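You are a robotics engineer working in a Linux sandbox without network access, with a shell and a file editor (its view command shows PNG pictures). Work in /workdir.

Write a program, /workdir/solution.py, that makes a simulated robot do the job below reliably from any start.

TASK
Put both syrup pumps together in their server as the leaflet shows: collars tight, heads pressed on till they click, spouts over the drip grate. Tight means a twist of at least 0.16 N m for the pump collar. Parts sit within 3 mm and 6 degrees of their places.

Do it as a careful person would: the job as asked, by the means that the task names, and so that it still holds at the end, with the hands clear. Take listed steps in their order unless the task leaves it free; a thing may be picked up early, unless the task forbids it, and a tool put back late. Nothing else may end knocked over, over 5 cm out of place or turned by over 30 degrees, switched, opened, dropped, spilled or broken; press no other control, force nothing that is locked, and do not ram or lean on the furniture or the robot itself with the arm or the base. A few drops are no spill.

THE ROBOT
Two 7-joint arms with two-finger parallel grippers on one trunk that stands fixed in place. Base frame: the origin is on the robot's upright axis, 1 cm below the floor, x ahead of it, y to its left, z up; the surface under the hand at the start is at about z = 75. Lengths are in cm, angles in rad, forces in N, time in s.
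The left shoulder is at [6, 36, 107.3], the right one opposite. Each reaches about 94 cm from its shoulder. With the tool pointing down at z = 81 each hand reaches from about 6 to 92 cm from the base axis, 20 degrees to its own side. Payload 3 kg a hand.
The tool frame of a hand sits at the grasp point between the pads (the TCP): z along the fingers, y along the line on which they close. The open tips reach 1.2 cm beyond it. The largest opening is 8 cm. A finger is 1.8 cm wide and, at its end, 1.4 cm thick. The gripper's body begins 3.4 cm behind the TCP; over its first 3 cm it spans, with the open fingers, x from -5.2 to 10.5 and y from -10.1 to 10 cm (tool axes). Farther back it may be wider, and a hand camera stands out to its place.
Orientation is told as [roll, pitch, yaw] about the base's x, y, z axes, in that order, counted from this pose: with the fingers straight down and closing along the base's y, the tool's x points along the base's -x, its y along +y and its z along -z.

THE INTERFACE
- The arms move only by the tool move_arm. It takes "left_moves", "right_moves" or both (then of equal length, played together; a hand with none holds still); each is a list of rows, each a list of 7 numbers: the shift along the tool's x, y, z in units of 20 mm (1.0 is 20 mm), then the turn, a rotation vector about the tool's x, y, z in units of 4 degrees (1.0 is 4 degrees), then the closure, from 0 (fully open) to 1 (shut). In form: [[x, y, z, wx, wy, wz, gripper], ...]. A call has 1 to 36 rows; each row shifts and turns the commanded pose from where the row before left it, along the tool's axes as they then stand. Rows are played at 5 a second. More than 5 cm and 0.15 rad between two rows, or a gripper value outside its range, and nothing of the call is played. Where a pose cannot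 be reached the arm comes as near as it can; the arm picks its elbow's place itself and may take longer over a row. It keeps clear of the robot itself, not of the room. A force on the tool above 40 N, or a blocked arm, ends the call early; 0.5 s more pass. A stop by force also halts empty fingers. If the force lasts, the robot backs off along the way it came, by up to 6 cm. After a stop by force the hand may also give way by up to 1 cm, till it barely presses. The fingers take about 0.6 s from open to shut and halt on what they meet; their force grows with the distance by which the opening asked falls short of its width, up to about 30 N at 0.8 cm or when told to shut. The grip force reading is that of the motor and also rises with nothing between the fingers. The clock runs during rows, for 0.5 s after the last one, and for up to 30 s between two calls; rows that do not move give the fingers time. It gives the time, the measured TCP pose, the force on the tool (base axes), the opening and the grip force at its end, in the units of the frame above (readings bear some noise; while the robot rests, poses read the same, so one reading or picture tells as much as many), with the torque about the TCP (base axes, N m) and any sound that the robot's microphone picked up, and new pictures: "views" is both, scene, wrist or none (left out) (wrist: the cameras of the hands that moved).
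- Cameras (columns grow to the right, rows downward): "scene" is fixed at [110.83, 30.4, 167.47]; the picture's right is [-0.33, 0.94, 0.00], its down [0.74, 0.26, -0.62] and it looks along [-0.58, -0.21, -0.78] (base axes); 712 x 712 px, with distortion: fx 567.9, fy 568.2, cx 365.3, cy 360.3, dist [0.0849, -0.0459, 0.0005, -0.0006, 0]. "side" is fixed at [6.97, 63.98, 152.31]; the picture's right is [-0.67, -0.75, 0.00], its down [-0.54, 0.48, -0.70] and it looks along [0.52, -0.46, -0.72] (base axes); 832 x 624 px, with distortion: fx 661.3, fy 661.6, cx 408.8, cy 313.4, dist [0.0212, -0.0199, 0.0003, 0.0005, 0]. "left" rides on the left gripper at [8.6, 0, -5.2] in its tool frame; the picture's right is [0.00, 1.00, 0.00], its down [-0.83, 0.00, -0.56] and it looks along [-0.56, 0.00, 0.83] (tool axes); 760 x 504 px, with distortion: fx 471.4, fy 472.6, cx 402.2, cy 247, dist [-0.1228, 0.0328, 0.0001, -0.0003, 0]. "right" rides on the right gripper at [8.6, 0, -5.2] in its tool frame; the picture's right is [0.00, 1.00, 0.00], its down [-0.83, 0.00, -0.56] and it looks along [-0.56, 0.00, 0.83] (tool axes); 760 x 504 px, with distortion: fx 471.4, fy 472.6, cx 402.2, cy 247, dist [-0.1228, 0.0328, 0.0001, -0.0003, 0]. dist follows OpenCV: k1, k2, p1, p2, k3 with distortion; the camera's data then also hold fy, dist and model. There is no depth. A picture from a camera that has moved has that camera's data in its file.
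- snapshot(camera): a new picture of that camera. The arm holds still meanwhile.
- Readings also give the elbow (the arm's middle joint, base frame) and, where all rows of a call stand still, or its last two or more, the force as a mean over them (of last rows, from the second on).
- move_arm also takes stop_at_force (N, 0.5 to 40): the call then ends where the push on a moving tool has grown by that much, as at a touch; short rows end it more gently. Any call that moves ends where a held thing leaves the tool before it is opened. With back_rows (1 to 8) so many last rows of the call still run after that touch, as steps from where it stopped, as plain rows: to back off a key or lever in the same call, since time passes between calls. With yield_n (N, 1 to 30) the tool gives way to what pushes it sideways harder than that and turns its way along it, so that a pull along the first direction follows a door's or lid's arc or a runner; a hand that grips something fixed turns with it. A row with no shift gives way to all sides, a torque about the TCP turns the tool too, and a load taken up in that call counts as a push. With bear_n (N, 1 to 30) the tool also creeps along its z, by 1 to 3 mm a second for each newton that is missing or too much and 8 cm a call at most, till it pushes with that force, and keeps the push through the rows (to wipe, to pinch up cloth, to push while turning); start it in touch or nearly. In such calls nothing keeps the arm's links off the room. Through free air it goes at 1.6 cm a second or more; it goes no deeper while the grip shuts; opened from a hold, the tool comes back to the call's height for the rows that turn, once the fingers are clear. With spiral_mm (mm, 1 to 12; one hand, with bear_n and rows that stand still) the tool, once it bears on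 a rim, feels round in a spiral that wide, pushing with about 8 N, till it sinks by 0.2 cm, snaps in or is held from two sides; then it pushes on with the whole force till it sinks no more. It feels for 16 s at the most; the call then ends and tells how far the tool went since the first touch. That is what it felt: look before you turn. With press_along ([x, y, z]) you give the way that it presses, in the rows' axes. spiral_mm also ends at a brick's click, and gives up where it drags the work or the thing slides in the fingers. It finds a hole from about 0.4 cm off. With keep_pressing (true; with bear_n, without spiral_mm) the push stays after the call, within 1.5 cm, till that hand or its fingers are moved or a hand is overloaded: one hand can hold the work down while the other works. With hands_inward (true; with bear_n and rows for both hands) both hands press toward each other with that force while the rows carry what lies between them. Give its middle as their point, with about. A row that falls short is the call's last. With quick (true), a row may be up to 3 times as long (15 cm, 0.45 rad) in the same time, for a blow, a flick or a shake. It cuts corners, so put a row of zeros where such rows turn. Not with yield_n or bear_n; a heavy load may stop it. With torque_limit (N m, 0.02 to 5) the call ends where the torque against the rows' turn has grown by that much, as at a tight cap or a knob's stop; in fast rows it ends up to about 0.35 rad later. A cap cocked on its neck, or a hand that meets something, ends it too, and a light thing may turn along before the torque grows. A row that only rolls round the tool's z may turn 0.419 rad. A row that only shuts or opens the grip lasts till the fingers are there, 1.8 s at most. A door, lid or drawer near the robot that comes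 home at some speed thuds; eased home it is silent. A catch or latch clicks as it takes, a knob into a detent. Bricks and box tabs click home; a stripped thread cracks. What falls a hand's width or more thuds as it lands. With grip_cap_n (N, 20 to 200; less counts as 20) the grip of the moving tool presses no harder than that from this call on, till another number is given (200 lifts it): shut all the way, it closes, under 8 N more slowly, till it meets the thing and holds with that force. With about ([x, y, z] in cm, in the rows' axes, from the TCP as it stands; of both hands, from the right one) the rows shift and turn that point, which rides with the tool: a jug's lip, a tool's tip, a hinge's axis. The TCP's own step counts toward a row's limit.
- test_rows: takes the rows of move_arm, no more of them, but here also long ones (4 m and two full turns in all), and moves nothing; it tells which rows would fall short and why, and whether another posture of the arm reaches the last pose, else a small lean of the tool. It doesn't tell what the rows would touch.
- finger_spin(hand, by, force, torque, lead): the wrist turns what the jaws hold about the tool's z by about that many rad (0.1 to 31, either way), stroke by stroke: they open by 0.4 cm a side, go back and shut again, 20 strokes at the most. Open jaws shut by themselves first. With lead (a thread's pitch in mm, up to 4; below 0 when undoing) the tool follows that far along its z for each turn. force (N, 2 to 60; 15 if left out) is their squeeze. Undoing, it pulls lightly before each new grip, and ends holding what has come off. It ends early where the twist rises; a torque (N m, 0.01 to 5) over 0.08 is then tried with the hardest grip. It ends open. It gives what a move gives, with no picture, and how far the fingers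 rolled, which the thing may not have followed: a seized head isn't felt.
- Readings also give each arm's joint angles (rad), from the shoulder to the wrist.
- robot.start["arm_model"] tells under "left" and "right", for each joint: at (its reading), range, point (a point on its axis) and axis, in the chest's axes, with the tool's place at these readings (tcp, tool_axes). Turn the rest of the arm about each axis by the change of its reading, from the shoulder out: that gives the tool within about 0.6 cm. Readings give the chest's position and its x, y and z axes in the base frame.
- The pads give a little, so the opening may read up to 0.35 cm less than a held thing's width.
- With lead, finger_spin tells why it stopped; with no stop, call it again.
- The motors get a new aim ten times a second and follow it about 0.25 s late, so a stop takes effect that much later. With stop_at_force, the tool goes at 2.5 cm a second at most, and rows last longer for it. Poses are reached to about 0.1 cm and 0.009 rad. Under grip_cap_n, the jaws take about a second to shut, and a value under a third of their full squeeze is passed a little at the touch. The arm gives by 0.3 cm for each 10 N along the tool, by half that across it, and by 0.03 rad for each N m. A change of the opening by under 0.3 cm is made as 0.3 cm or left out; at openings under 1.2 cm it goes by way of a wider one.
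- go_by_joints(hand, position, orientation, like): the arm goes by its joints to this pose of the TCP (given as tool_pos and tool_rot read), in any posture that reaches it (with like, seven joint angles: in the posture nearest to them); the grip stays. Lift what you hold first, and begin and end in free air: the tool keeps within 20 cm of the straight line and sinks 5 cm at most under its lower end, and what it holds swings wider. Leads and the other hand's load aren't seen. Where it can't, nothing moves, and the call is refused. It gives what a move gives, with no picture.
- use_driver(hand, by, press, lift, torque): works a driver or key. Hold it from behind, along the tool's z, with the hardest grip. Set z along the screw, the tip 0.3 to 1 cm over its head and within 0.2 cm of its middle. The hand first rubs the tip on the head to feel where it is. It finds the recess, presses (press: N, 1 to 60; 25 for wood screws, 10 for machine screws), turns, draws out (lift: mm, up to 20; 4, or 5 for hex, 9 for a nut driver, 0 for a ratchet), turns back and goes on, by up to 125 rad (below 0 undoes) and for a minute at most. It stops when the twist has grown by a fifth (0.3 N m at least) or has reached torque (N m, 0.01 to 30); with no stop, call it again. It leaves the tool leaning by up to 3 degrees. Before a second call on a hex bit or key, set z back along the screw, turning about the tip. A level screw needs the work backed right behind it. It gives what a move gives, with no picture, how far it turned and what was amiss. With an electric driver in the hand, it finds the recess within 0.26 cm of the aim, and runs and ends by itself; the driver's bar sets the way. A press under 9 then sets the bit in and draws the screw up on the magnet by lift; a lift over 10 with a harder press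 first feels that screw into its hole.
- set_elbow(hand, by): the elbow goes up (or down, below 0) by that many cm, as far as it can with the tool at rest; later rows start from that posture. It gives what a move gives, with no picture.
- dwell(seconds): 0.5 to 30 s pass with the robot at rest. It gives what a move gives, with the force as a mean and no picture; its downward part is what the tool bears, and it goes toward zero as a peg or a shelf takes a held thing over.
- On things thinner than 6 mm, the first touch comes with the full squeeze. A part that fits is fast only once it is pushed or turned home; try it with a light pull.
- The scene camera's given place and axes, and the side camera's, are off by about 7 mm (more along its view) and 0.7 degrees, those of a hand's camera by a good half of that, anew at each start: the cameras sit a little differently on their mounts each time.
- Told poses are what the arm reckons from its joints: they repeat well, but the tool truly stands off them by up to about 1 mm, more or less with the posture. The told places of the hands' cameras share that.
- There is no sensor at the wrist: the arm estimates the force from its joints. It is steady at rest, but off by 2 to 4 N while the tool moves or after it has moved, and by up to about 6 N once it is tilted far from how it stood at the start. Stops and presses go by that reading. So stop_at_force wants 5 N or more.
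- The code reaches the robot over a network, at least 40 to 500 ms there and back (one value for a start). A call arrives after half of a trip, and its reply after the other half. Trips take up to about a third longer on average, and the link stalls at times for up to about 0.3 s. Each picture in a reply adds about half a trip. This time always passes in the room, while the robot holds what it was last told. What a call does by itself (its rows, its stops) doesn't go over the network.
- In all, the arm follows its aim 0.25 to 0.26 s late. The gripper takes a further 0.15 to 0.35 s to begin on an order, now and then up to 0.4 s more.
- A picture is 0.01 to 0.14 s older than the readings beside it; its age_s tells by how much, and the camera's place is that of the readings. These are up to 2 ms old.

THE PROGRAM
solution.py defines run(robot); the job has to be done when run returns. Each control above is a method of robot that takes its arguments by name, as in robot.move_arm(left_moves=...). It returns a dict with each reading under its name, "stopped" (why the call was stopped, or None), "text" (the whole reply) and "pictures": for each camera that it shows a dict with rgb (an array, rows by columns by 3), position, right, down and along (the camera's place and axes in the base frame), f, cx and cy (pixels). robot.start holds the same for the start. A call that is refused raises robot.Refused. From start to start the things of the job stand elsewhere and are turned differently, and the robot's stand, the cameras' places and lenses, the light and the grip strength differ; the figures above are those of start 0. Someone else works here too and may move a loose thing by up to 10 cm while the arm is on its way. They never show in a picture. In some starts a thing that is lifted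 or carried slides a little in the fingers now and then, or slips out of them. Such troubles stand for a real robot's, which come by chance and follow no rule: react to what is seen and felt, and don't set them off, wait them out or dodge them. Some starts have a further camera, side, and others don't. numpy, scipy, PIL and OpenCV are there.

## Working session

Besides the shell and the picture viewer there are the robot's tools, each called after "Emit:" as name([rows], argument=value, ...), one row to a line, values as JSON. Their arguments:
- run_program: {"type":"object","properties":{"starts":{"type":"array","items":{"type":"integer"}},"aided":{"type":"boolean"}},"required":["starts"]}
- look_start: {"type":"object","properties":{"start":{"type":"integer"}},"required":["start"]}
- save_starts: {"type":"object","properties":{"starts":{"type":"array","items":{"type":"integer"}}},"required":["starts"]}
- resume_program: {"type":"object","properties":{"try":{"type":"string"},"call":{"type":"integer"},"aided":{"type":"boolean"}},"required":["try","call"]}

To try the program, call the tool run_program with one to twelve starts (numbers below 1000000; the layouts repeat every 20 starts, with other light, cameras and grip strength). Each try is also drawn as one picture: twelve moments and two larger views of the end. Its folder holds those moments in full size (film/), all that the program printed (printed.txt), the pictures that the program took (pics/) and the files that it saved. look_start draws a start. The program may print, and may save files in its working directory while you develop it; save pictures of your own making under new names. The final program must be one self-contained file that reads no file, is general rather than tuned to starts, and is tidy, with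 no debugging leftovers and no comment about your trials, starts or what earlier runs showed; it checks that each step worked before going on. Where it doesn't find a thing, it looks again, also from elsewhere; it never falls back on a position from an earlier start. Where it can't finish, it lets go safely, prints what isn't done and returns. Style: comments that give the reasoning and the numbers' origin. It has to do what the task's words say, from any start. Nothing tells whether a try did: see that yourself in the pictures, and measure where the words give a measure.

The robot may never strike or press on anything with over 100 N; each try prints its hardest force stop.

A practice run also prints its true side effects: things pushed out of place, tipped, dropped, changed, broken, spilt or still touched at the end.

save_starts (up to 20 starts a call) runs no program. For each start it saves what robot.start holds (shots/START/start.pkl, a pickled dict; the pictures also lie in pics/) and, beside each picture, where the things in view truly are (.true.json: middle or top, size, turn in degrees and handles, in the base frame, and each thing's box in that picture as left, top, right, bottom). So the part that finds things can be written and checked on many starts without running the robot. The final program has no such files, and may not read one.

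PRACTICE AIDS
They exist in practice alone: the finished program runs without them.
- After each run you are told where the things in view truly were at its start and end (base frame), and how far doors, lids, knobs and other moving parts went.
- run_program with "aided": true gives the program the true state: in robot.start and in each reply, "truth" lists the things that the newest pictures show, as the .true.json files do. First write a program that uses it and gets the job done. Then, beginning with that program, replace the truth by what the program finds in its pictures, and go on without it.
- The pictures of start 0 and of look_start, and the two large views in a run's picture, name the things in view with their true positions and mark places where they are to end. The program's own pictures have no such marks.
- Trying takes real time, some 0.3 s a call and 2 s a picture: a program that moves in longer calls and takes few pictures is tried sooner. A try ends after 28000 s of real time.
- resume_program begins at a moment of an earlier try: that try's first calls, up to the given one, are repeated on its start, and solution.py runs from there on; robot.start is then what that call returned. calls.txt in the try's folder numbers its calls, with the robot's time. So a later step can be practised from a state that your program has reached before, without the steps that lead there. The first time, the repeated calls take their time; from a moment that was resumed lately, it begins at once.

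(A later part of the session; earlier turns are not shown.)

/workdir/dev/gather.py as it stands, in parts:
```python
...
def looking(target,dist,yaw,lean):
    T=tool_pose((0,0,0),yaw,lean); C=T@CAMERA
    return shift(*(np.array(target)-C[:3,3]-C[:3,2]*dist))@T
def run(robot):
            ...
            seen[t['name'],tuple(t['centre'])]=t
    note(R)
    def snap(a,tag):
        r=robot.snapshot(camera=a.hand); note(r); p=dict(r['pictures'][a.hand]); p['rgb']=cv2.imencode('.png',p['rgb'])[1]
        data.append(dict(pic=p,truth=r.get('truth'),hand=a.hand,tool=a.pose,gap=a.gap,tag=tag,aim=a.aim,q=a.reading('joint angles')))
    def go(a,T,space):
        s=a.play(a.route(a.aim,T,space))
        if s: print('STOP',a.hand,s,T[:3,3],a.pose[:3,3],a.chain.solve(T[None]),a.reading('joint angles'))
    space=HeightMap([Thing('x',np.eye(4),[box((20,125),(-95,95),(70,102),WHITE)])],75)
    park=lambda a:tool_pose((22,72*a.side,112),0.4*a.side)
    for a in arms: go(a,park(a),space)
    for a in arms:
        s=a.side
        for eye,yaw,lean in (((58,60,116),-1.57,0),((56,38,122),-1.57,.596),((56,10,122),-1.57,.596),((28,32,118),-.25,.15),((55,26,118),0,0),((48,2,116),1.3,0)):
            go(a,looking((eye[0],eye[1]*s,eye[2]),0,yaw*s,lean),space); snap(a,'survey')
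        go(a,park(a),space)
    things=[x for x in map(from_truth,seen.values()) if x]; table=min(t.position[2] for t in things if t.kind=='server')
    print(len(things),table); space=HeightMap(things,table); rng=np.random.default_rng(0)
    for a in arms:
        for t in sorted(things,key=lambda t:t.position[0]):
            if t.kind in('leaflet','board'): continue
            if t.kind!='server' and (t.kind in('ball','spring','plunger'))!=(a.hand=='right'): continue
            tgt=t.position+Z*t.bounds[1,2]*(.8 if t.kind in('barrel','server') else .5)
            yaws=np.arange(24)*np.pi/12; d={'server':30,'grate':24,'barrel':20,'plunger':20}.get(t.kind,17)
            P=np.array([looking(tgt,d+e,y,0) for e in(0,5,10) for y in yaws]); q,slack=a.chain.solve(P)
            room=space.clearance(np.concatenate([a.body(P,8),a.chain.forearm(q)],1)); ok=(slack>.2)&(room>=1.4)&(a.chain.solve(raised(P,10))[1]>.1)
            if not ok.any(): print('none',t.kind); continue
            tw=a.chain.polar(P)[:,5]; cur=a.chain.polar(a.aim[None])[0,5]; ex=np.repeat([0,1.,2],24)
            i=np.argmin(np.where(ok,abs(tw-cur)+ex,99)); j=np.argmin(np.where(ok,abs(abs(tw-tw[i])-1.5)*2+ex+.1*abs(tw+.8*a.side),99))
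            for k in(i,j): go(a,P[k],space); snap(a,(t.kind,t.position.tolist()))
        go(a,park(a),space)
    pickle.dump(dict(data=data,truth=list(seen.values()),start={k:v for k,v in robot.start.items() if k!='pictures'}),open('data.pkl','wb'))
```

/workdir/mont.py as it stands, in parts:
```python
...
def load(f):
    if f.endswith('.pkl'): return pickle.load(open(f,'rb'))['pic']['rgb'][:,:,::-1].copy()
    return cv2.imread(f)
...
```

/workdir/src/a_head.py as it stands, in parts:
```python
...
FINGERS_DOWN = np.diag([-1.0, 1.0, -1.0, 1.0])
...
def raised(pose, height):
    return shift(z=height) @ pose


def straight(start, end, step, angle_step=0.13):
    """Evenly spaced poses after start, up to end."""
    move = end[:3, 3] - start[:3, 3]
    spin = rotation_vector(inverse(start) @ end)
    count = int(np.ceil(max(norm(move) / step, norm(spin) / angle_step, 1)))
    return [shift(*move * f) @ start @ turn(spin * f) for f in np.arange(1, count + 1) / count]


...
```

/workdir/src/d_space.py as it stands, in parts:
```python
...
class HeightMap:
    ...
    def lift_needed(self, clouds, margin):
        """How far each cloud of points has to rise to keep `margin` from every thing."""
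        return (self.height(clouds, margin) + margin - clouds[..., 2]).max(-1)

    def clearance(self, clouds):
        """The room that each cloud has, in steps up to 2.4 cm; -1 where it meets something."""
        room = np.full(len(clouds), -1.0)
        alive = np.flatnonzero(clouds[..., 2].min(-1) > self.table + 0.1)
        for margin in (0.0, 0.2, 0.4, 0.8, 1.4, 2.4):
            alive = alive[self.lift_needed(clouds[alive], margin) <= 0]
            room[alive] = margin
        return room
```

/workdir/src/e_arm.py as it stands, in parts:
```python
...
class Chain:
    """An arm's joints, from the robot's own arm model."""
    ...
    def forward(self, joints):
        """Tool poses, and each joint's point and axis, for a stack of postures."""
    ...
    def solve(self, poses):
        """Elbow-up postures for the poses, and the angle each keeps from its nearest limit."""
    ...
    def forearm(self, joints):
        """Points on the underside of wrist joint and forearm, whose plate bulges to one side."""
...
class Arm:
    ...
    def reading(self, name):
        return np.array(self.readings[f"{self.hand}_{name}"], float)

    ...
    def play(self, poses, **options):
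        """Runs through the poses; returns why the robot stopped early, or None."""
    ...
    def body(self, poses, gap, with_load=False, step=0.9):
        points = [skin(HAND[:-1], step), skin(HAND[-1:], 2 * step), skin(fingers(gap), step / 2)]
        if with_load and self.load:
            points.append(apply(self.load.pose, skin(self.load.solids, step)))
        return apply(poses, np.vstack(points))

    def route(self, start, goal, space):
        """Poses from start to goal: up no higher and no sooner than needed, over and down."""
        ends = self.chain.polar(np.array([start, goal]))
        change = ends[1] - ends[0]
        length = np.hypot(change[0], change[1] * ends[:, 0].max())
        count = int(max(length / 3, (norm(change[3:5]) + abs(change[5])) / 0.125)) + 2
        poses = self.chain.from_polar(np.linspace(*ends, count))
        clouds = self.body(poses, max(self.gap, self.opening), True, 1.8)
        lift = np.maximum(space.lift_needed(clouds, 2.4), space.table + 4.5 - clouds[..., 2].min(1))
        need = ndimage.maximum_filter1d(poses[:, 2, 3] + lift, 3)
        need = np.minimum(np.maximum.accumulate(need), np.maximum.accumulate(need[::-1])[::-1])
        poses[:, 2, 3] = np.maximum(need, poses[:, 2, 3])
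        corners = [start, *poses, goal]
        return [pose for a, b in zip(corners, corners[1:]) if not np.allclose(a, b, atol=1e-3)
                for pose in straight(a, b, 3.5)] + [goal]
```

View /workdir/v/scenes3.png

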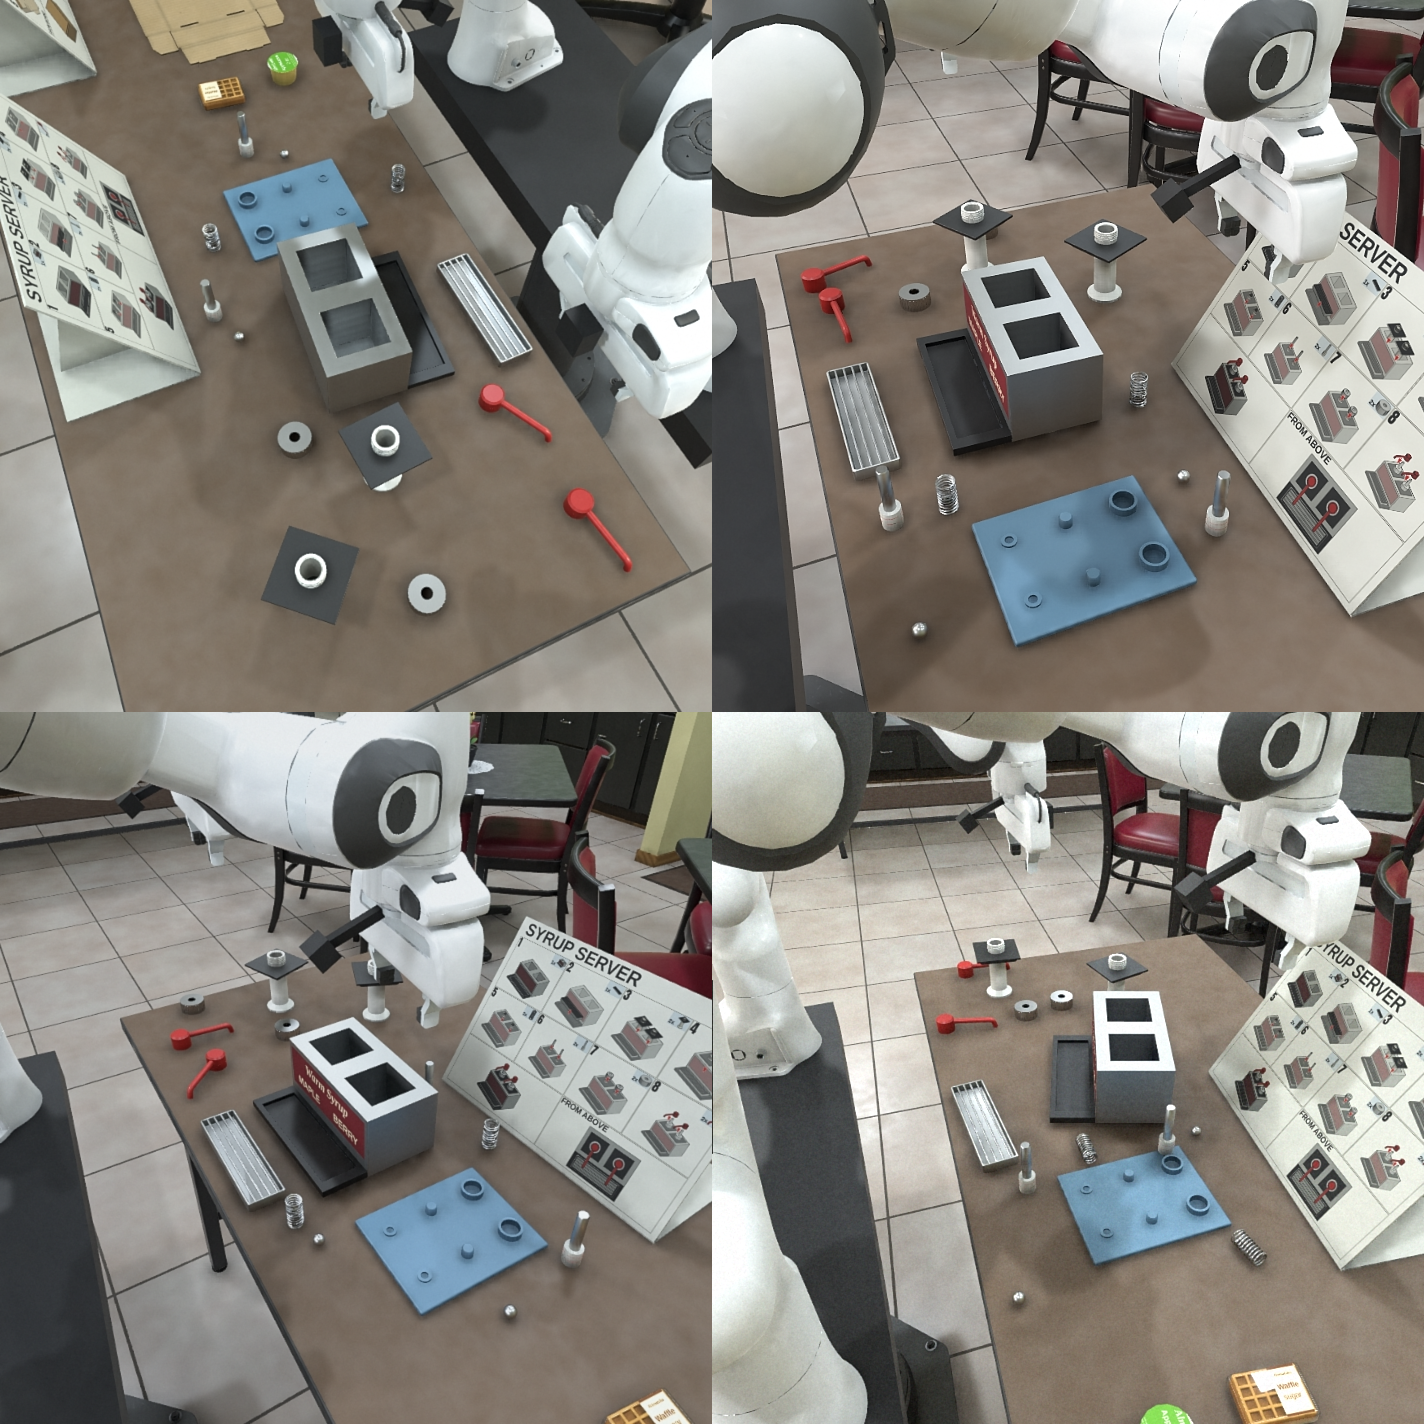

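```bash
cd /workdir && python3 - <<'E'
import re
s=open('dev/gather.py').read()
s=s.replace("((56,10,122),-1.57,.596),((28,32,118),-.25,.15)","((56,10,122),-1.57,.596),((30,8,118),-1.2,.45),((28,32,118),-.25,.15)")
s=s.replace("P=np.array([looking(tgt,d+e,y,0) for e in(0,5,10) for y in yaws])","P=np.array([looking(tgt,d+e,y,l) for l in(0,-.3,.4) for e in(0,5,10) for y in yaws])").replace("ex=np.repeat([0,1.,2],24)","ex=np.repeat([0,1.,2,3,4,5,3,4,5],24)")
open('dev/gather.py','w').write(s)
E
cat src/a_head.py src/b_models.py src/d_space.py src/e_arm.py dev/gather.py > solution.py
python3 - <<'E'
import pickle,sys
sys.path.insert(0,'/workdir')
from solution import *
d=pickle.load(open('/workdir/runs/010_start0/data.pkl','rb'))
for h,s in(('left',1),('right',-1)):
    c=Chain(d['start'],h)
    print(c.solve(looking((30,8*s,118),0,-1.2*s,.45)[None]))
print(d['start'].keys())
E
```

```text
(array([[ 0.95778678, -0.12110396,  0.        ,  2.1023253 , -0.1047006 ,
         1.59873473, -0.22223175]]), array([0.9345447]))
(array([[ 0.9573096 , -0.12241203,  0.        ,  2.10370596, -0.10454394,
         1.59859302, -0.2219245 ]]), array([0.93316404]))
dict_keys(['stopped', 'text', 'clock', 'left_tool_pos', 'left_tool_rot', 'left_force', 'left_ft_torque', 'left_finger_gap', 'left_grip_force', 'left_joint angles', 'left_elbow', 'right_tool_pos', 'right_tool_rot', 'right_force', 'right_ft_torque', 'right_finger_gap', 'right_grip_force', 'right_joint angles', 'right_elbow', 'chest position', 'chest axes', 'truth', 'arm_model'])
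```

Emit:
run_program(starts=[1,3,4,5,6,7,8,9,10], aided=true)

```text
start 1: the program ran to its end; ended at 220 s after 94 calls; force stops 0; side effects: none; picture: runs/011_start1/film.png
truly, at the start (base frame, cm): syrup server middle [53.6, 6.7, 80.0], turned 93.0 degrees; drip grate middle [35.1, 8.1, 75.3], turned 70.0 degrees; pump barrel middle [34.1, 46.3, 80.2], turned 24.0 degrees; valve ball middle [31.4, -5.4, 75.2], turned 52.0 degrees; pump spring middle [62.4, -17.8, 76.7], turned -129.0 degrees; pump plunger middle [53.1, -33.5, 78.8], turned 148.0 degrees; pump barrel middle [48.2, 49.2, 80.2], turned -179.0 degrees; valve ball middle [35.2, -11.2, 75.2], turned 72.0 degrees; pump spring middle [61.7, -13.0, 76.7], turned -155.0 degrees; pump plunger middle [55.8, -27.7, 78.8], turned -22.0 degrees; pump collar middle [50.8, 28.1, 75.5], turned -139.0 degrees; pump head middle [28.2, 28.1, 75.8], turned 3.0 degrees; pump collar middle [38.9, 34.1, 75.5], turned -116.0 degrees; pump head middle [67.7, 47.5, 75.8], turned -26.0 degrees; syrup pump leaflet middle [79.2, -14.6, 87.7], turned -84.0 degrees; drying board middle [48.2, -15.9, 75.4], turned -91.0 degrees
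truly, at the end (base frame, cm): syrup server middle [53.6, 6.7, 80.0], turned 93.0 degrees; drip grate middle [35.1, 8.1, 75.3], turned 70.0 degrees; pump barrel middle [34.1, 46.3, 80.2], turned 24.0 degrees; valve ball middle [31.4, -5.4, 75.2], turned 52.0 degrees; pump spring middle [62.4, -17.8, 76.7], turned -129.0 degrees; pump plunger middle [53.1, -33.5, 78.8], turned 148.0 degrees; pump barrel middle [48.2, 49.2, 80.2], turned -179.0 degrees; valve ball middle [35.2, -11.2, 75.2], turned 72.0 degrees; pump spring middle [61.7, -13.0, 76.7], turned -155.0 degrees; pump plunger middle [55.8, -27.7, 78.8], turned -22.0 degrees; pump collar middle [50.8, 28.1, 75.5], turned -139.0 degrees; pump head middle [28.2, 28.1, 75.8], turned 3.0 degrees; pump collar middle [38.9, 34.1, 75.5], turned -116.0 degrees; pump head middle [67.7, 47.5, 75.8], turned -26.0 degrees; breakfast box right side middle [33.2, -76.0, 74.6], turned to 0.0 degrees (shut 90.0, open 0.0); breakfast box right front ear middle [33.3, -64.2, 74.6], turned to -0.0 degrees (shut 90.0, open 0.0)
truly, parts that move: breakfast box right side turns from 90 (shut) to 0 (open) degrees: 0 at the start, 0 to 0 on the way, 0 at the end; breakfast box right front ear turns from 90 (shut) to 0 (open) degrees: -0 at the start, -0 to -0 on the way, -0 at the end; breakfast box left front ear turns from 90 (shut) to 0 (open) degrees: -0 at the start, -0 to -0 on the way, -0 at the end
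16 74.4

start 3: the program ran to its end; ended at 188 s after 94 calls; force stops 0; side effects: none; picture: runs/011_start3/film.png
truly, at the start (base frame, cm): syrup server middle [65.1, -4.4, 79.1], turned -99.0 degrees; drip grate middle [45.2, -11.0, 74.4], turned -73.0 degrees; pump barrel middle [73.5, 18.0, 79.3], turned -141.0 degrees; valve ball middle [63.7, -50.3, 74.3], turned -4.0 degrees; pump spring middle [75.2, -41.2, 75.7], turned 130.0 degrees; pump plunger middle [47.0, -25.4, 77.9], turned -152.0 degrees; pump barrel middle [85.5, 32.9, 79.3], turned 165.0 degrees; valve ball middle [53.6, -47.9, 74.3], turned -160.0 degrees; pump spring middle [70.4, -34.7, 76.5], turned -107.0 degrees; pump plunger middle [58.5, -38.4, 78.7], turned -110.0 degrees; pump collar middle [58.4, 31.5, 74.6], turned -157.0 degrees; pump head middle [56.6, 16.3, 74.8], turned 139.0 degrees; pump collar middle [46.4, 10.7, 74.6], turned -38.0 degrees; pump head middle [45.8, 37.7, 74.8], turned 113.0 degrees; drying board middle [61.2, -33.3, 74.5], turned -100.0 degrees; syrup pump leaflet middle [89.3, -39.4, 86.8], turned -91.0 degrees
truly, at the end (base frame, cm): syrup server middle [65.1, -4.4, 79.1], turned -99.0 degrees; drip grate middle [45.2, -11.0, 74.4], turned -73.0 degrees; pump barrel middle [73.5, 18.0, 79.3], turned -141.0 degrees; valve ball middle [63.7, -50.3, 74.3], turned -4.0 degrees; pump spring middle [75.2, -41.2, 75.7], turned 130.0 degrees; pump plunger middle [47.0, -25.4, 77.9], turned -152.0 degrees; pump barrel middle [85.5, 32.9, 79.3], turned 165.0 degrees; valve ball middle [53.6, -47.9, 74.3], turned -160.0 degrees; pump spring middle [70.4, -34.7, 76.5], turned -107.0 degrees; pump plunger middle [58.5, -38.4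, 78.7], turned -110.0 degrees; pump collar middle [58.4, 31.5, 74.6], turned -157.0 degrees; pump head middle [56.6, 16.3, 74.8], turned 139.0 degrees; pump collar middle [46.4, 10.7, 74.6], turned -38.0 degrees; pump head middle [45.8, 37.7, 74.8], turned 113.0 degrees
16 73.5
STOP left the arm fell short [ 49.85777059 -12.24804587  89.06210183] [50.63 -9.44 88.77] (array([[ 8.33047495e-01,  5.27077389e-01,  0.00000000e+00,
         1.81060517e+00,  4.74192337e-05,  8.03814625e-01,
        -2.57044036e+00]]), array([0.75381462])) [ 2.859 -1.459 -1.6    1.773 -1.464  1.52  -1.92 ]

start 4: the program ran to its end; ended at 184 s after 95 calls; force stops 0; side effects: none; picture: runs/011_start4/film.png
truly, at the start (base frame, cm): syrup server middle [59.4, 17.3, 80.2], turned -89.0 degrees; drip grate middle [38.7, 14.3, 75.5], turned -88.0 degrees; pump barrel middle [77.1, 32.0, 80.4], turned 112.0 degrees; valve ball middle [49.9, -23.0, 75.4], turned -10.0 degrees; pump spring middle [40.5, -7.3, 76.8], turned 67.0 degrees; pump plunger middle [68.7, -10.3, 79.8], turned -34.0 degrees; pump barrel middle [74.5, 47.6, 80.4], turned 125.0 degrees; valve ball middle [38.3, -18.4, 75.4], turned -167.0 degrees; pump spring middle [61.3, 1.4, 76.8], turned -58.0 degrees; pump plunger middle [67.6, -15.1, 79.8], turned 174.0 degrees; pump collar middle [49.2, 34.4, 75.7], turned 53.0 degrees; pump head middle [39.5, 38.2, 76.0], turned -13.0 degrees; pump collar middle [64.1, 42.1, 75.7], turned 1.0 degrees; pump head middle [49.3, 51.9, 76.0], turned 76.0 degrees; drying board middle [65.9, -12.4, 75.6], turned -99.0 degrees; wrapped waffle middle [59.6, -42.5, 75.7], turned -6.0 degrees
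truly, at the end (base frame, cm): syrup server middle [54.0, 16.6, 80.2], turned -89.0 degrees; drip grate middle [38.7, 14.3, 75.5], turned -88.0 degrees; pump barrel middle [77.1, 32.0, 80.4], turned 112.0 degrees; valve ball middle [49.9, -23.0, 75.4], turned -10.0 degrees; pump spring middle [40.5, -7.3, 76.8], turned 67.0 degrees; pump plunger middle [68.7, -10.3, 79.8], turned -34.0 degrees; pump barrel middle [74.5, 47.6, 80.4], turned 125.0 degrees; valve ball middle [38.3, -18.4, 75.4], turned -167.0 degrees; pump spring middle [61.3, 1.4, 76.8], turned -58.0 degrees; pump plunger middle [67.6, -15.1, 79.8], turned 174.0 degrees; pump collar middle [49.2, 34.4, 75.7], turned 53.0 degrees; pump head middle [39.5, 38.2, 76.0], turned -13.0 degrees; pump collar middle [64.1, 42.1, 75.7], turned 1.0 degrees; pump head middle [49.3, 51.9, 76.0], turned 76.0 degrees; breakfast box right side middle [42.8, -72.7, 74.7], turned to 0.0 degrees (shut 90.0, open 0.0); breakfast box right front ear middle [42.9, -61.0, 74.7], turned to -0.0 degrees (shut 90.0, open 0.0)
truly, parts that move: breakfast box inner wall turns from 90 (shut) to 0 (open) degrees: 0 at the start, 0 to 0 on the way, 0 at the end; breakfast box right side turns from 90 (shut) to 0 (open) degrees: 0 at the start, 0 to 0 on the way, 0 at the end; breakfast box right front ear turns from 90 (shut) to 0 (open) degrees: -0 at the start, -0 to -0 on the way, -0 at the end
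15 74.6

start 5: the program ran to its end; ended at 194 s after 95 calls; force stops 0; side effects: none; picture: runs/011_start5/film.png
truly, at the start (base frame, cm): syrup server middle [61.3, -1.3, 80.1], turned 101.0 degrees; drip grate middle [41.3, 1.0, 75.4], turned -101.0 degrees; pump barrel middle [60.2, 24.7, 80.3], turned 124.0 degrees; valve ball middle [44.3, -22.4, 75.3], turned 102.0 degrees; pump spring middle [72.9, -42.4, 76.7], turned 176.0 degrees; pump plunger middle [49.7, -43.5, 75.5], turned -172.0 degrees; pump barrel middle [61.8, 38.6, 80.3], turned -40.0 degrees; valve ball middle [43.8, -27.3, 75.3], turned -14.0 degrees; pump spring middle [77.3, -12.4, 76.7], turned 61.0 degrees; pump plunger middle [78.7, -5.3, 78.9], turned -179.0 degrees; pump collar middle [73.7, 39.7, 75.6], turned -9.0 degrees; pump head middle [42.9, 22.3, 75.8], turned 115.0 degrees; pump collar middle [49.8, 39.8, 75.6], turned 71.0 degrees; pump head middle [40.6, 40.2, 75.8], turned 151.0 degrees; drying board middle [62.8, -27.1, 75.5], turned -89.0 degrees; syrup pump leaflet middle [92.7, -23.6, 87.8], turned -87.0 degrees
truly, at the end (base frame, cm): syrup server middle [61.3, -1.3, 80.1], turned 101.0 degrees; drip grate middle [41.3, 1.0, 75.4], turned -101.0 degrees; pump barrel middle [60.2, 24.7, 80.3], turned 124.0 degrees; valve ball middle [44.3, -22.4, 75.3], turned 102.0 degrees; pump spring middle [72.9, -42.4, 76.7], turned 176.0 degrees; pump plunger middle [49.7, -43.5, 75.5], turned -172.0 degrees; pump barrel middle [61.8, 38.6, 80.3], turned -40.0 degrees; valve ball middle [43.8, -27.3, 75.3], turned -14.0 degrees; pump spring middle [77.3, -12.4, 76.7], turned 61.0 degrees; pump plunger middle [78.7, -5.3, 78.9], turned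 -179.0 degrees; pump collar middle [73.7, 39.7, 75.6], turned -9.0 degrees; pump head middle [42.9, 22.3, 75.8], turned 115.0 degrees; pump collar middle [49.8, 39.8, 75.6], turned 71.0 degrees; pump head middle [40.6, 40.2, 75.8], turned 151.0 degrees
truly, parts that move: breakfast box inner wall turns from 90 (shut) to 0 (open) degrees: 0 at the start, 0 to 0 on the way, 0 at the end
16 74.5

start 6: the program ran to its end; ended at 210 s after 95 calls; force stops 0; side effects: none; picture: runs/011_start6/film.png
truly, at the start (base frame, cm): syrup server middle [49.1, 16.6, 79.1], turned -91.0 degrees; drip grate middle [29.7, 7.6, 74.4], turned -66.0 degrees; pump barrel middle [46.4, 37.3, 79.3], turned 70.0 degrees; valve ball middle [52.7, -0.6, 74.3], turned 15.0 degrees; pump spring middle [65.5, -8.6, 75.7], turned 30.0 degrees; pump plunger middle [63.4, 12.3, 77.9], turned -21.0 degrees; pump barrel middle [61.3, 51.4, 79.3], turned -137.0 degrees; valve ball middle [28.0, -12.3, 74.3], turned 16.0 degrees; pump spring middle [50.4, -13.6, 76.5], turned 129.0 degrees; pump plunger middle [44.3, -2.7, 77.9], turned 90.0 degrees; pump collar middle [30.1, 47.7, 74.6], turned -135.0 degrees; pump head middle [31.7, 28.5, 74.8], turned -146.0 degrees; pump collar middle [71.5, 36.6, 74.6], turned 29.0 degrees; pump head middle [45.4, 51.8, 74.8], turned -35.0 degrees; drying board middle [46.9, -17.8, 74.5], turned -97.0 degrees; syrup pump leaflet middle [80.0, -0.3, 86.7], turned -94.0 degrees
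truly, at the end (base frame, cm): syrup server middle [49.1, 16.6, 79.1], turned -91.0 degrees; drip grate middle [29.7, 7.6, 74.4], turned -66.0 degrees; pump barrel middle [46.4, 37.3, 79.3], turned 70.0 degrees; valve ball middle [52.7, -0.6, 74.3], turned 15.0 degrees; pump spring middle [65.5, -8.6, 75.7], turned 30.0 degrees; pump plunger middle [63.4, 12.3, 77.9], turned -21.0 degrees; pump barrel middle [61.3, 51.4, 79.3], turned -137.0 degrees; valve ball middle [28.0, -12.3, 74.3], turned 16.0 degrees; pump spring middle [50.4, -13.6, 76.5], turned 129.0 degrees; pump plunger middle [44.3, -2.7, 77.9], turned 90.0 degrees; pump collar middle [30.1, 47.7, 74.6], turned -135.0 degrees; pump head middle [31.7, 28.5, 74.8], turned -146.0 degrees; pump collar middle [71.5, 36.6, 74.6], turned 29.0 degrees; pump head middle [45.4, 51.8, 74.8], turned -35.0 degrees; breakfast box right side middle [32.5, -74.1, 73.6], turned to 0.0 degrees (shut 90.0, open 0.0); breakfast box right front ear middle [32.6, -62.3, 73.6], turned to -0.0 degrees (shut 90.0, open 0.0)
truly, parts that move: breakfast box right side turns from 90 (shut) to 0 (open) degrees: 0 at the start, 0 to 0 on the way, 0 at the end; breakfast box right front ear turns from 90 (shut) to 0 (open) degrees: -0 at the start, -0 to -0 on the way, -0 at the end; breakfast box inner wall turns from 90 (shut) to 0 (open) degrees: 0 at the start, 0 to 0 on the way, 0 at the end
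16 73.5

start 7: the program ran to its end; ended at 189 s after 94 calls; force stops 0; side effects: none; picture: runs/011_start7/film.png
truly, at the start (base frame, cm): syrup server middle [54.1, 4.2, 79.7], turned -92.0 degrees; drip grate middle [35.4, 0.0, 75.0], turned -96.0 degrees; pump barrel middle [69.9, 23.5, 79.9], turned 108.0 degrees; valve ball middle [50.7, -35.2, 74.9], turned 172.0 degrees; pump spring middle [44.2, -11.5, 76.3], turned -167.0 degrees; pump plunger middle [58.4, -24.7, 79.3], turned 88.0 degrees; pump barrel middle [72.8, 38.2, 79.9], turned 152.0 degrees; valve ball middle [52.3, -39.1, 74.9], turned -140.0 degrees; pump spring middle [63.6, -36.2, 75.2], turned -158.0 degrees; pump plunger middle [35.1, -30.9, 78.5], turned -130.0 degrees; pump collar middle [72.1, -0.9, 75.2], turned -170.0 degrees; pump head middle [46.5, 32.3, 75.4], turned 157.0 degrees; pump collar middle [56.8, 23.9, 75.2], turned -17.0 degrees; pump head middle [36.4, 33.6, 75.4], turned 14.0 degrees; drying board middle [54.3, -24.3, 75.1], turned -97.0 degrees; syrup pump leaflet middle [85.7, -25.5, 87.3], turned -93.0 degrees
truly, at the end (base frame, cm): syrup server middle [54.1, 4.2, 79.7], turned -92.0 degrees; drip grate middle [35.4, 0.0, 75.0], turned -96.0 degrees; pump barrel middle [62.8, 26.4, 79.9], turned 110.0 degrees; valve ball middle [50.7, -35.2, 74.9], turned 172.0 degrees; pump spring middle [44.2, -11.5, 76.3], turned -167.0 degrees; pump plunger middle [58.4, -24.7, 79.3], turned 88.0 degrees; pump barrel middle [72.8, 38.2, 79.9], turned 152.0 degrees; valve ball middle [52.3, -39.1, 74.9], turned -140.0 degrees; pump spring middle [63.6, -36.2, 75.2], turned -158.0 degrees; pump plunger middle [35.1, -30.9, 78.5],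 turned -130.0 degrees; pump collar middle [72.1, -0.9, 75.2], turned -170.0 degrees; pump head middle [46.5, 32.3, 75.4], turned 157.0 degrees; pump collar middle [56.8, 23.9, 75.2], turned -17.0 degrees; pump head middle [36.4, 33.6, 75.4], turned 14.0 degrees; breakfast box right front ear middle [37.2, -72.4, 74.2], turned to -0.0 degrees (shut 90.0, open 0.0); breakfast box right side middle [36.8, -84.1, 74.2], turned to 0.0 degrees (shut 90.0, open 0.0)
truly, parts that move: breakfast box right front ear turns from 90 (shut) to 0 (open) degrees: -0 at the start, -0 to -0 on the way, -0 at the end; breakfast box right side turns from 90 (shut) to 0 (open) degrees: 0 at the start, 0 to 0 on the way, 0 at the end
16 74.1

start 8: the program ran to its end; ended at 218 s after 96 calls; force stops 0; side effects: none; picture: runs/011_start8/film.png
truly, at the start (base frame, cm): syrup server middle [57.0, -6.7, 78.7], turned -83.0 degrees; drip grate middle [38.3, -4.9, 74.0], turned -98.0 degrees; pump barrel middle [71.7, 14.2, 78.9], turned 175.0 degrees; valve ball middle [66.3, -26.0, 74.7], turned -103.0 degrees; pump spring middle [75.8, -35.1, 75.3], turned 175.0 degrees; pump plunger middle [44.2, -18.3, 77.5], turned 104.0 degrees; pump barrel middle [69.0, 28.2, 78.9], turned -89.0 degrees; valve ball middle [45.7, -43.0, 73.9], turned 112.0 degrees; pump spring middle [75.9, -4.4, 75.3], turned 38.0 degrees; pump plunger middle [73.1, -10.0, 77.5], turned -160.0 degrees; pump collar middle [48.3, 17.3, 74.2], turned -175.0 degrees; pump head middle [38.4, 13.0, 74.5], turned -100.0 degrees; pump collar middle [30.4, 27.0, 74.2], turned 69.0 degrees; pump head middle [51.1, 32.5, 74.5], turned -147.0 degrees; drying board middle [59.2, -33.5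, 74.1], turned -78.0 degrees
truly, at the end (base frame, cm): syrup server middle [57.0, -6.7, 78.7], turned -83.0 degrees; drip grate middle [38.3, -4.9, 74.0], turned -98.0 degrees; pump barrel middle [71.7, 14.2, 78.9], turned 175.0 degrees; valve ball middle [66.3, -26.0, 74.7], turned -103.0 degrees; pump spring middle [75.8, -35.1, 75.3], turned 175.0 degrees; pump plunger middle [44.2, -18.3, 77.5], turned 104.0 degrees; pump barrel middle [69.0, 28.2, 78.9], turned -89.0 degrees; valve ball middle [45.7, -43.0, 73.9], turned 112.0 degrees; pump spring middle [75.9, -4.4, 75.3], turned 38.0 degrees; pump plunger middle [73.1, -10.0, 77.5], turned -160.0 degrees; pump collar middle [48.3, 17.3, 74.2], turned -175.0 degrees; pump head middle [38.4, 13.0, 74.5], turned -100.0 degrees; pump collar middle [30.4, 27.0, 74.2], turned 69.0 degrees; pump head middle [51.1, 32.5, 74.5], turned -147.0 degrees
truly, parts that move: breakfast box inner wall turns from 90 (shut) to 0 (open) degrees: 0 at the start, 0 to 0 on the way, 0 at the end
16 73.1

start 9: the program ran to its end; ended at 199 s after 95 calls; force stops 0; side effects: none; picture: runs/011_start9/film.png
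truly, at the start (base frame, cm): syrup server middle [61.3, 14.4, 79.5], turned -92.0 degrees; drip grate middle [43.8, 14.4, 74.8], turned -92.0 degrees; pump barrel middle [78.0, 41.3, 79.7], turned -87.0 degrees; valve ball middle [65.5, -20.9, 75.5], turned 35.0 degrees; pump spring middle [51.1, -11.0, 76.2], turned -34.0 degrees; pump plunger middle [65.9, -1.8, 78.3], turned -131.0 degrees; pump barrel middle [63.1, 54.0, 79.7], turned -89.0 degrees; valve ball middle [67.0, -9.8, 75.5], turned -90.0 degrees; pump spring middle [52.5, -2.4, 76.2], turned -88.0 degrees; pump plunger middle [46.1, -6.6, 78.3], turned 26.0 degrees; pump collar middle [68.8, 33.7, 75.0], turned 89.0 degrees; pump head middle [46.5, 35.5, 75.3], turned 122.0 degrees; pump collar middle [58.8, 37.0, 75.0], turned -81.0 degrees; pump head middle [51.2, 46.0, 75.3], turned 108.0 degrees; drying board middle [63.7, -14.3, 74.9], turned -87.0 degrees
truly, at the end (base frame, cm): syrup server middle [61.3, 14.4, 79.5], turned -92.0 degrees; drip grate middle [43.8, 14.4, 74.8], turned -92.0 degrees; pump barrel middle [78.0, 41.3, 79.7], turned -87.0 degrees; valve ball middle [65.5, -20.9, 75.5], turned 35.0 degrees; pump spring middle [51.1, -11.0, 76.2], turned -34.0 degrees; pump plunger middle [65.9, -1.8, 78.3], turned -131.0 degrees; pump barrel middle [63.1, 54.0, 79.7], turned -89.0 degrees; valve ball middle [67.0, -9.8, 75.5], turned -90.0 degrees; pump spring middle [52.5, -2.4, 76.2], turned -88.0 degrees; pump plunger middle [46.1, -6.6, 78.3], turned 26.0 degrees; pump collar middle [68.8, 33.7, 75.0], turned 89.0 degrees; pump head middle [46.5, 35.5, 75.3], turned 122.0 degrees; pump collar middle [58.8, 37.0, 75.0], turned -81.0 degrees; pump head middle [51.2,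 46.0, 75.3], turned 108.0 degrees
truly, parts that move: breakfast box inner wall turns from 90 (shut) to 0 (open) degrees: 0 at the start, 0 to 0 on the way, 0 at the end
15 73.9

start 10: the program ran to its end; ended at 187 s after 94 calls; force stops 0; side effects: none; picture: runs/011_start10/film.png
truly, at the start (base frame, cm): syrup server middle [51.0, 3.9, 79.2], turned -112.0 degrees; drip grate middle [28.1, 2.2, 74.5], turned -80.0 degrees; pump barrel middle [51.1, 32.7, 79.4], turned -4.0 degrees; valve ball middle [60.6, -19.0, 74.4], turned 66.0 degrees; pump spring middle [50.3, -15.0, 76.6], turned 145.0 degrees; pump plunger middle [63.7, -24.0, 78.0], turned -119.0 degrees; pump barrel middle [56.6, 46.3, 79.4], turned -156.0 degrees; valve ball middle [65.5, -14.7, 74.4], turned 0.0 degrees; pump spring middle [43.2, -26.0, 76.6], turned 15.0 degrees; pump plunger middle [28.2, -21.2, 78.0], turned 4.0 degrees; pump collar middle [29.7, 17.9, 74.7], turned -134.0 degrees; pump head middle [34.7, 29.7, 74.9], turned -167.0 degrees; pump collar middle [36.1, 48.4, 74.7], turned 2.0 degrees; pump head middle [26.9, 44.6, 74.9], turned -1.0 degrees; syrup pump leaflet middle [78.3, -12.4, 86.8], turned -91.0 degrees; drying board middle [46.5, -21.2, 74.6], turned -89.0 degrees
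truly, at the end (base frame, cm): syrup server middle [51.0, 3.9, 79.2], turned -112.0 degrees; drip grate middle [28.1, 2.2, 74.5], turned -80.0 degrees; pump barrel middle [51.1, 32.7, 79.4], turned -4.0 degrees; valve ball middle [60.6, -19.0, 74.4], turned 66.0 degrees; pump spring middle [50.3, -15.0, 76.6], turned 145.0 degrees; pump plunger middle [63.7, -24.0, 78.0], turned -119.0 degrees; pump barrel middle [56.6, 46.3, 79.4], turned -156.0 degrees; valve ball middle [65.5, -14.7, 74.4], turned 0.0 degrees; pump spring middle [43.2, -26.0, 76.6], turned 15.0 degrees; pump plunger middle [28.2, -21.2, 78.0], turned 4.0 degrees; pump collar middle [29.7, 17.9, 74.7], turned -134.0 degrees; pump head middle [34.7, 29.7, 74.9], turned -167.0 degrees; pump collar middle [36.1, 48.4, 74.7], turned 2.0 degrees; pump head middle [26.9, 44.6, 74.9], turned -1.0 degrees; breakfast box right front ear middle [33.5, -70.1, 73.7], turned to -0.0 degrees (shut 90.0, open 0.0); breakfast box right side middle [33.7, -81.8, 73.7], turned to 0.0 degrees (shut 90.0, open 0.0)
truly, parts that move: breakfast box right front ear turns from 90 (shut) to 0 (open) degrees: -0 at the start, -0 to -0 on the way, -0 at the end; breakfast box right side turns from 90 (shut) to 0 (open) degrees: 0 at the start, 0 to 0 on the way, 0 at the end
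16 73.6
```

```bash
cd /workdir && python3 - <<'E'
import pickle,numpy as np
np.set_printoptions(precision=2,suppress=True,linewidth=200)
for s in (1,3,4,5,6,7,8,9,10):
    d=pickle.load(open(f'runs/011_start{s}/data.pkl','rb'))
    print(s,np.array([x['q'][2] for x in d['data']]).round(1).tolist())
d=pickle.load(open(f'runs/011_start3/data.pkl','rb'))
for x in d['data'][:24]: print(x['hand'],x['tag'][0] if x['tag']!='survey' else 's',x['tool'][:3,3],x['q'])
print(d['start']['arm_model']['left']['range'])
E
```

```text
1 [-0.3, 0.0, 0.2, 0.3, -0.0, -0.0, 0.2, -0.7, -0.3, -0.1, 0.0, -0.3, -0.4, -0.1, -1.3, -1.3, -1.1, -1.0, -0.8, -0.9, -1.1, -0.8, -1.2, -0.8, -0.5, -0.3, -0.2, -0.2, -0.3, -0.0, -0.2, -0.1, -0.1, -0.1, -0.4, -0.4, -0.0, -0.1, -0.4, -0.3, -0.2, -0.5, -0.5, -0.2]
3 [-0.4, -0.1, 0.2, 0.3, -0.1, -0.1, 0.1, -0.4, -0.0, 0.2, 0.3, -0.1, -0.1, 0.1, -1.7, -1.7, -1.6, -1.6, -1.7, -1.7, -1.7, -1.7, -1.7, -1.7, -1.5, -1.5, -1.5, -1.6, -1.7, -1.7, -0.2, -0.3, -0.4, -0.7, -0.9, -0.6, -0.5, -0.8, -0.9, -0.7, -0.6, -0.9, -0.9, -0.6]
4 [-0.4, -0.1, 0.2, 0.3, -0.1, -0.1, 0.1, -0.7, -0.3, -0.1, 0.0, -0.3, -0.4, -0.1, 0.1, -0.4, -0.9, -1.1, -1.0, -1.2, -1.2, -1.3, -1.8, -1.7, -0.8, -1.0, -1.1, -0.8, -0.8, -1.1, -0.4, -0.4, -0.3, -0.1, -0.3, -0.1, 0.0, -0.2, -0.1, -0.4, -0.5, -0.2, -0.2, -0.4]
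5 [-0.5, -0.1, 0.1, 0.2, -0.2, -0.2, 0.0, -0.4, -0.1, 0.2, 0.3, -0.1, -0.1, 0.1, -0.7, -0.5, -0.4, -0.3, -0.1, -0.4, -0.6, -0.7, -0.7, -0.9, -0.7, -0.5, -0.7, -1.0, -0.7, -0.5, -0.3, -0.3, -0.2, -0.3, -0.5, -0.6, -0.2, -0.3, -0.4, -0.1, -0.0, 0.2, 0.1, -0.1]
6 [-0.5, -0.1, 0.0, 0.2, -0.2, -0.2, -0.0, -0.9, -0.5, -0.3, -0.1, -0.4, -0.6, -0.3, 0.1, 0.1, -0.8, -0.7, -0.3, -0.2, -0.8, -0.4, -0.6, -0.3, 0.0, 0.3, -0.1, 0.1, 0.1, -0.2, -1.1, -1.0, -1.0, -1.2, -1.0, -0.9, -0.9, -1.1, -1.0, -0.6, -0.6, -0.8, -0.9, -0.6]
7 [-0.5, -0.1, 0.0, 0.2, -0.2, -0.2, 0.0, -0.5, -0.1, -0.0, 0.1, -0.2, -0.2, -0.0, -0.7, -0.5, -0.1, -0.0, -0.3, -0.2, -0.1, 0.1, -0.1, 0.1, 0.1, 0.3, 0.3, 0.0, -0.1, 0.2, -0.6, -0.4, -0.3, -0.5, -0.6, -0.4, -0.4, -0.7, -0.5, -0.4, -0.6, -0.8, -0.7, -0.4]
8 [-0.4, -0.1, 0.2, 0.3, -0.1, -0.1, 0.1, -0.5, -0.1, 0.0, 0.2, -0.2, -0.2, 0.0, -0.4, -0.3, 0.0, 0.1, -0.0, -0.2, -0.3, -0.0, -0.1, -0.3, -0.1, -0.1, -0.2, -0.4, -0.4, -0.1, -0.2, -0.3, -0.6, -0.9, -0.8, -0.8, -0.6, -0.9, -0.9, -0.6, -0.6, -0.9, -0.8, -0.6]
9 [-0.5, -0.2, -0.0, 0.1, -0.2, -0.2, -0.0, -0.9, -0.5, -0.4, -0.2, -0.4, -0.7, -0.5, -0.5, -0.5, -0.4, -0.1, -0.5, -0.3, -0.2, -0.5, -0.4, -0.5, -0.6, -0.9, -0.7, -0.5, -0.5, -0.3, -1.0, -0.8, -0.7, -0.9, -0.8, -0.6, -0.6, -0.8, -0.8, -0.5, -0.5, -0.8, -0.7, -0.5]
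10 [-0.5, -0.1, 0.0, 0.2, -0.2, -0.2, 0.0, -0.6, -0.2, -0.1, 0.1, -0.2, -0.3, -0.1, -1.6, -1.5, -1.6, -1.4, -1.7, -1.7, -1.8, -1.6, -1.4, -1.4, -1.6, -1.4, -1.4, -1.3, -1.6, -1.6, -0.5, -0.3, -0.6, -0.5, -0.4, -0.2, -0.2, -0.1, -0.3, -0.0, -0.0, -0.3, -0.2, 0.0]
left s [ 57.99  51.37 110.89] [ 0.13 -0.05 -0.41  2.02 -0.02  1.16 -1.84]
left s [ 56.01  33.76 112.97] [ 0.32 -0.11 -0.06  2.08 -0.59  1.37 -1.13]
left s [ 55.88   5.67 112.85] [ 0.57  0.32  0.17  1.5  -0.49  1.73 -0.81]
left s [ 31.85   2.87 109.6 ] [ 0.66 -0.13  0.28  2.1  -0.08  1.6  -0.25]
left s [ 35.45  30.08 111.64] [ 0.35 -0.73 -0.12  2.58 -0.07  1.44  0.03]
left s [ 63.56  25.95 112.89] [ 0.31  0.07 -0.14  1.83  0.01  1.24  0.16]
left s [ 50.2   10.3  110.89] [ 0.45 -0.14  0.07  2.13  0.01  1.15  1.81]
right s [ 58.02 -51.32 110.95] [ 0.1  -0.04 -0.38  2.02 -0.02  1.17 -1.85]
right s [ 55.96 -33.73 113.  ] [ 0.29 -0.11 -0.04  2.08 -0.59  1.37 -1.13]
right s [ 55.93  -5.75 112.94] [ 0.55  0.32  0.19  1.5  -0.5   1.74 -0.81]
right s [ 31.9   -2.9  109.67] [ 0.64 -0.13  0.3   2.1  -0.07  1.6  -0.25]
right s [ 35.48 -30.13 111.66] [ 0.3  -0.72 -0.08  2.58 -0.06  1.44  0.01]
right s [ 63.62 -25.96 112.89] [ 0.26  0.08 -0.09  1.82  0.01  1.24  0.17]
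right s [ 50.24 -10.41 110.92] [ 0.4  -0.14  0.12  2.13  0.02  1.15  1.81]
left head [42.47 36.7  83.78] [ 1.5  -0.43 -1.73  2.76 -0.98  0.52 -1.7 ]
left head [42.69 35.84 83.74] [ 1.49 -0.64 -1.72  2.72 -1.18  0.69 -2.6 ]
left grate [50.63 -9.44 88.77] [ 2.86 -1.46 -1.6   1.77 -1.46  1.52 -1.92]
left grate [46.38 -6.37 88.97] [ 2.73 -1.4  -1.61  1.98 -1.43  1.47 -0.26]
left collar [46.59 11.62 83.41] [ 2.21 -1.42 -1.69  2.36 -1.55  1.38 -0.41]
left collar [45.46 10.93 83.44] [ 2.22 -1.4  -1.69  2.38 -1.54  1.36  1.18]
left head [52.94 13.37 83.75] [ 2.23 -1.41 -1.69  2.2  -1.51  1.38  1.02]
left head [53.99 14.01 83.7 ] [ 2.23 -1.43 -1.69  2.18 -1.52  1.39 -0.58]
left collar [58.48 32.39 83.45] [ 1.87 -1.43 -1.7   2.19 -1.52  1.39 -0.93]
left collar [57.43 31.68 83.43] [ 1.86 -1.39 -1.71  2.22 -1.51  1.35  0.66]
[[-2.86234, 2.86234], [-1.72788, 1.72788], [-2.86234, 2.86234], [0.10472, 3.03687], [-2.86234, 2.86234], [-0.57596, 3.12414], [-3.64774, 2.07694]]
```

```bash
cd /workdir
python3 - <<'E'
s=open('src/e_arm.py').read()
i=s.index('    def route(')
s=s[:i]+'''    def plan_swing(self, goal, space):
        """The lowest clear way by the joints from above here to above the goal.

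        Returns the lift at the start and the postures at both ends, or None.
        """
        lifts = np.arange(0.0, 40, 3)
        ends = []
        for pose in (self.aim, goal):
            joints, slack = self.chain.solve(np.array([raised(pose, lift) for lift in lifts]))
            ends.append(list(zip(lifts, joints[np.minimum.accumulate(slack) > 0])))
        for (lift, first), (_, last) in sorted(itertools.product(*ends),
                                               key=lambda pair: pair[0][0] + pair[1][0]):
            joints = np.linspace(first, last, 3 + int(abs(last - first).max() / 0.05))
            hand = self.body(self.chain.forward(joints)[0], max(self.gap, self.opening), True, 1.8)
            if space.is_clear(hand, 2.4) and space.is_clear(self.chain.forearm(joints), 0.4):
                return lift, first, last
        return None

    def travel(self, goal, space):
        lift, first, last = self.plan_swing(goal, space)
        if lift:
            self.play(straight(self.aim, raised(self.aim, lift), 3.0))
        count = 1 + int(abs(last - first)[:4].max())
        for joints in np.linspace(first, last, count + 1)[1:]:
            pose = self.chain.forward(joints[None])[0][0]
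            angles = Rotation.from_matrix((pose @ FINGERS_DOWN)[:3, :3]).as_euler("xyz")
            t0 = self.readings["clock"]
            self.readings.update(self.robot.go_by_joints(
                hand=self.hand, position=pose[:3, 3].tolist(), orientation=angles.tolist(),
                like=joints.tolist()))
            self.aim = pose
            print(self.hand, round(self.readings["clock"]-t0,1), abs(last-first).max().round(2), count, (self.pose-pose)[:3,3].round(2), abs(self.reading("joint angles")-joints).max().round(3), self.readings["stopped"])
        return self.play(straight(self.aim, goal, 3.0))
'''
open('src/e_arm.py','w').write(s)
s=open('src/d_space.py').read()
s=s.replace('''    def clearance(''','''    def is_clear(self, clouds, margin):
        return (clouds[..., 2].min() > self.table + margin
                and self.lift_needed(clouds, margin).max() <= 0)

    def clearance(''')
open('src/d_space.py','w').write(s)
s=open('dev/gather.py').read()
s=s.replace("s=a.play(a.route(a.aim,T,space))","s=a.travel(T,space)").replace("(70,102)","(70,98)").replace("(room>=1.4)","(room>=2.4)&(P[:,2,3]>table+4)")
open('dev/gather.py','w').write(s)
E
cat src/a_head.py src/b_models.py src/d_space.py src/e_arm.py dev/gather.py > solution.py; python3 -c "
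import pickle
for s in range(20):
    d=pickle.load(open(f'/workdir/shots/{s}/start.pkl','rb')); print(d['left_tool_pos'],d['right_tool_pos'],end='; ')
"
```

```text
[59.01, 31.82, 112.41] [59.19, -21.78, 105.14]; [50.76, 43.08, 110.81] [58.22, -5.65, 111.9]; [48.49, 47.66, 112.32] [53.22, -1.45, 102.97]; [65.6, 15.79, 106.51] [57.06, -33.17, 110.0]; [53.61, 31.85, 108.64] [53.32, -10.99, 106.0]; [45.61, 28.47, 103.33] [65.28, -18.87, 108.27]; [41.69, 34.45, 107.66] [48.43, -3.63, 110.1]; [50.12, 26.03, 110.11] [49.05, -20.54, 105.56]; [63.87, 23.77, 108.48] [50.87, -22.23, 110.68]; [41.95, 34.86, 109.21] [40.88, -3.85, 109.74]; [44.84, 37.33, 109.65] [55.84, -14.49, 103.83]; [42.98, 36.42, 112.16] [40.68, -5.67, 110.02]; [40.66, 41.36, 105.99] [48.52, -0.04, 110.38]; [48.27, 39.08, 109.59] [67.5, -12.48, 104.65]; [45.66, 31.33, 113.04] [54.05, -13.58, 110.31]; [53.59, 31.56, 106.03] [64.24, -22.64, 112.94]; [51.24, 31.56, 104.86] [59.68, -23.18, 113.14]; [52.28, 28.92, 112.61] [59.12, -29.01, 111.84]; [51.3, 24.68, 109.61] [54.39, -17.99, 110.06]; [44.88, 32.07, 104.61] [52.66, -9.85, 106.98]; 
```

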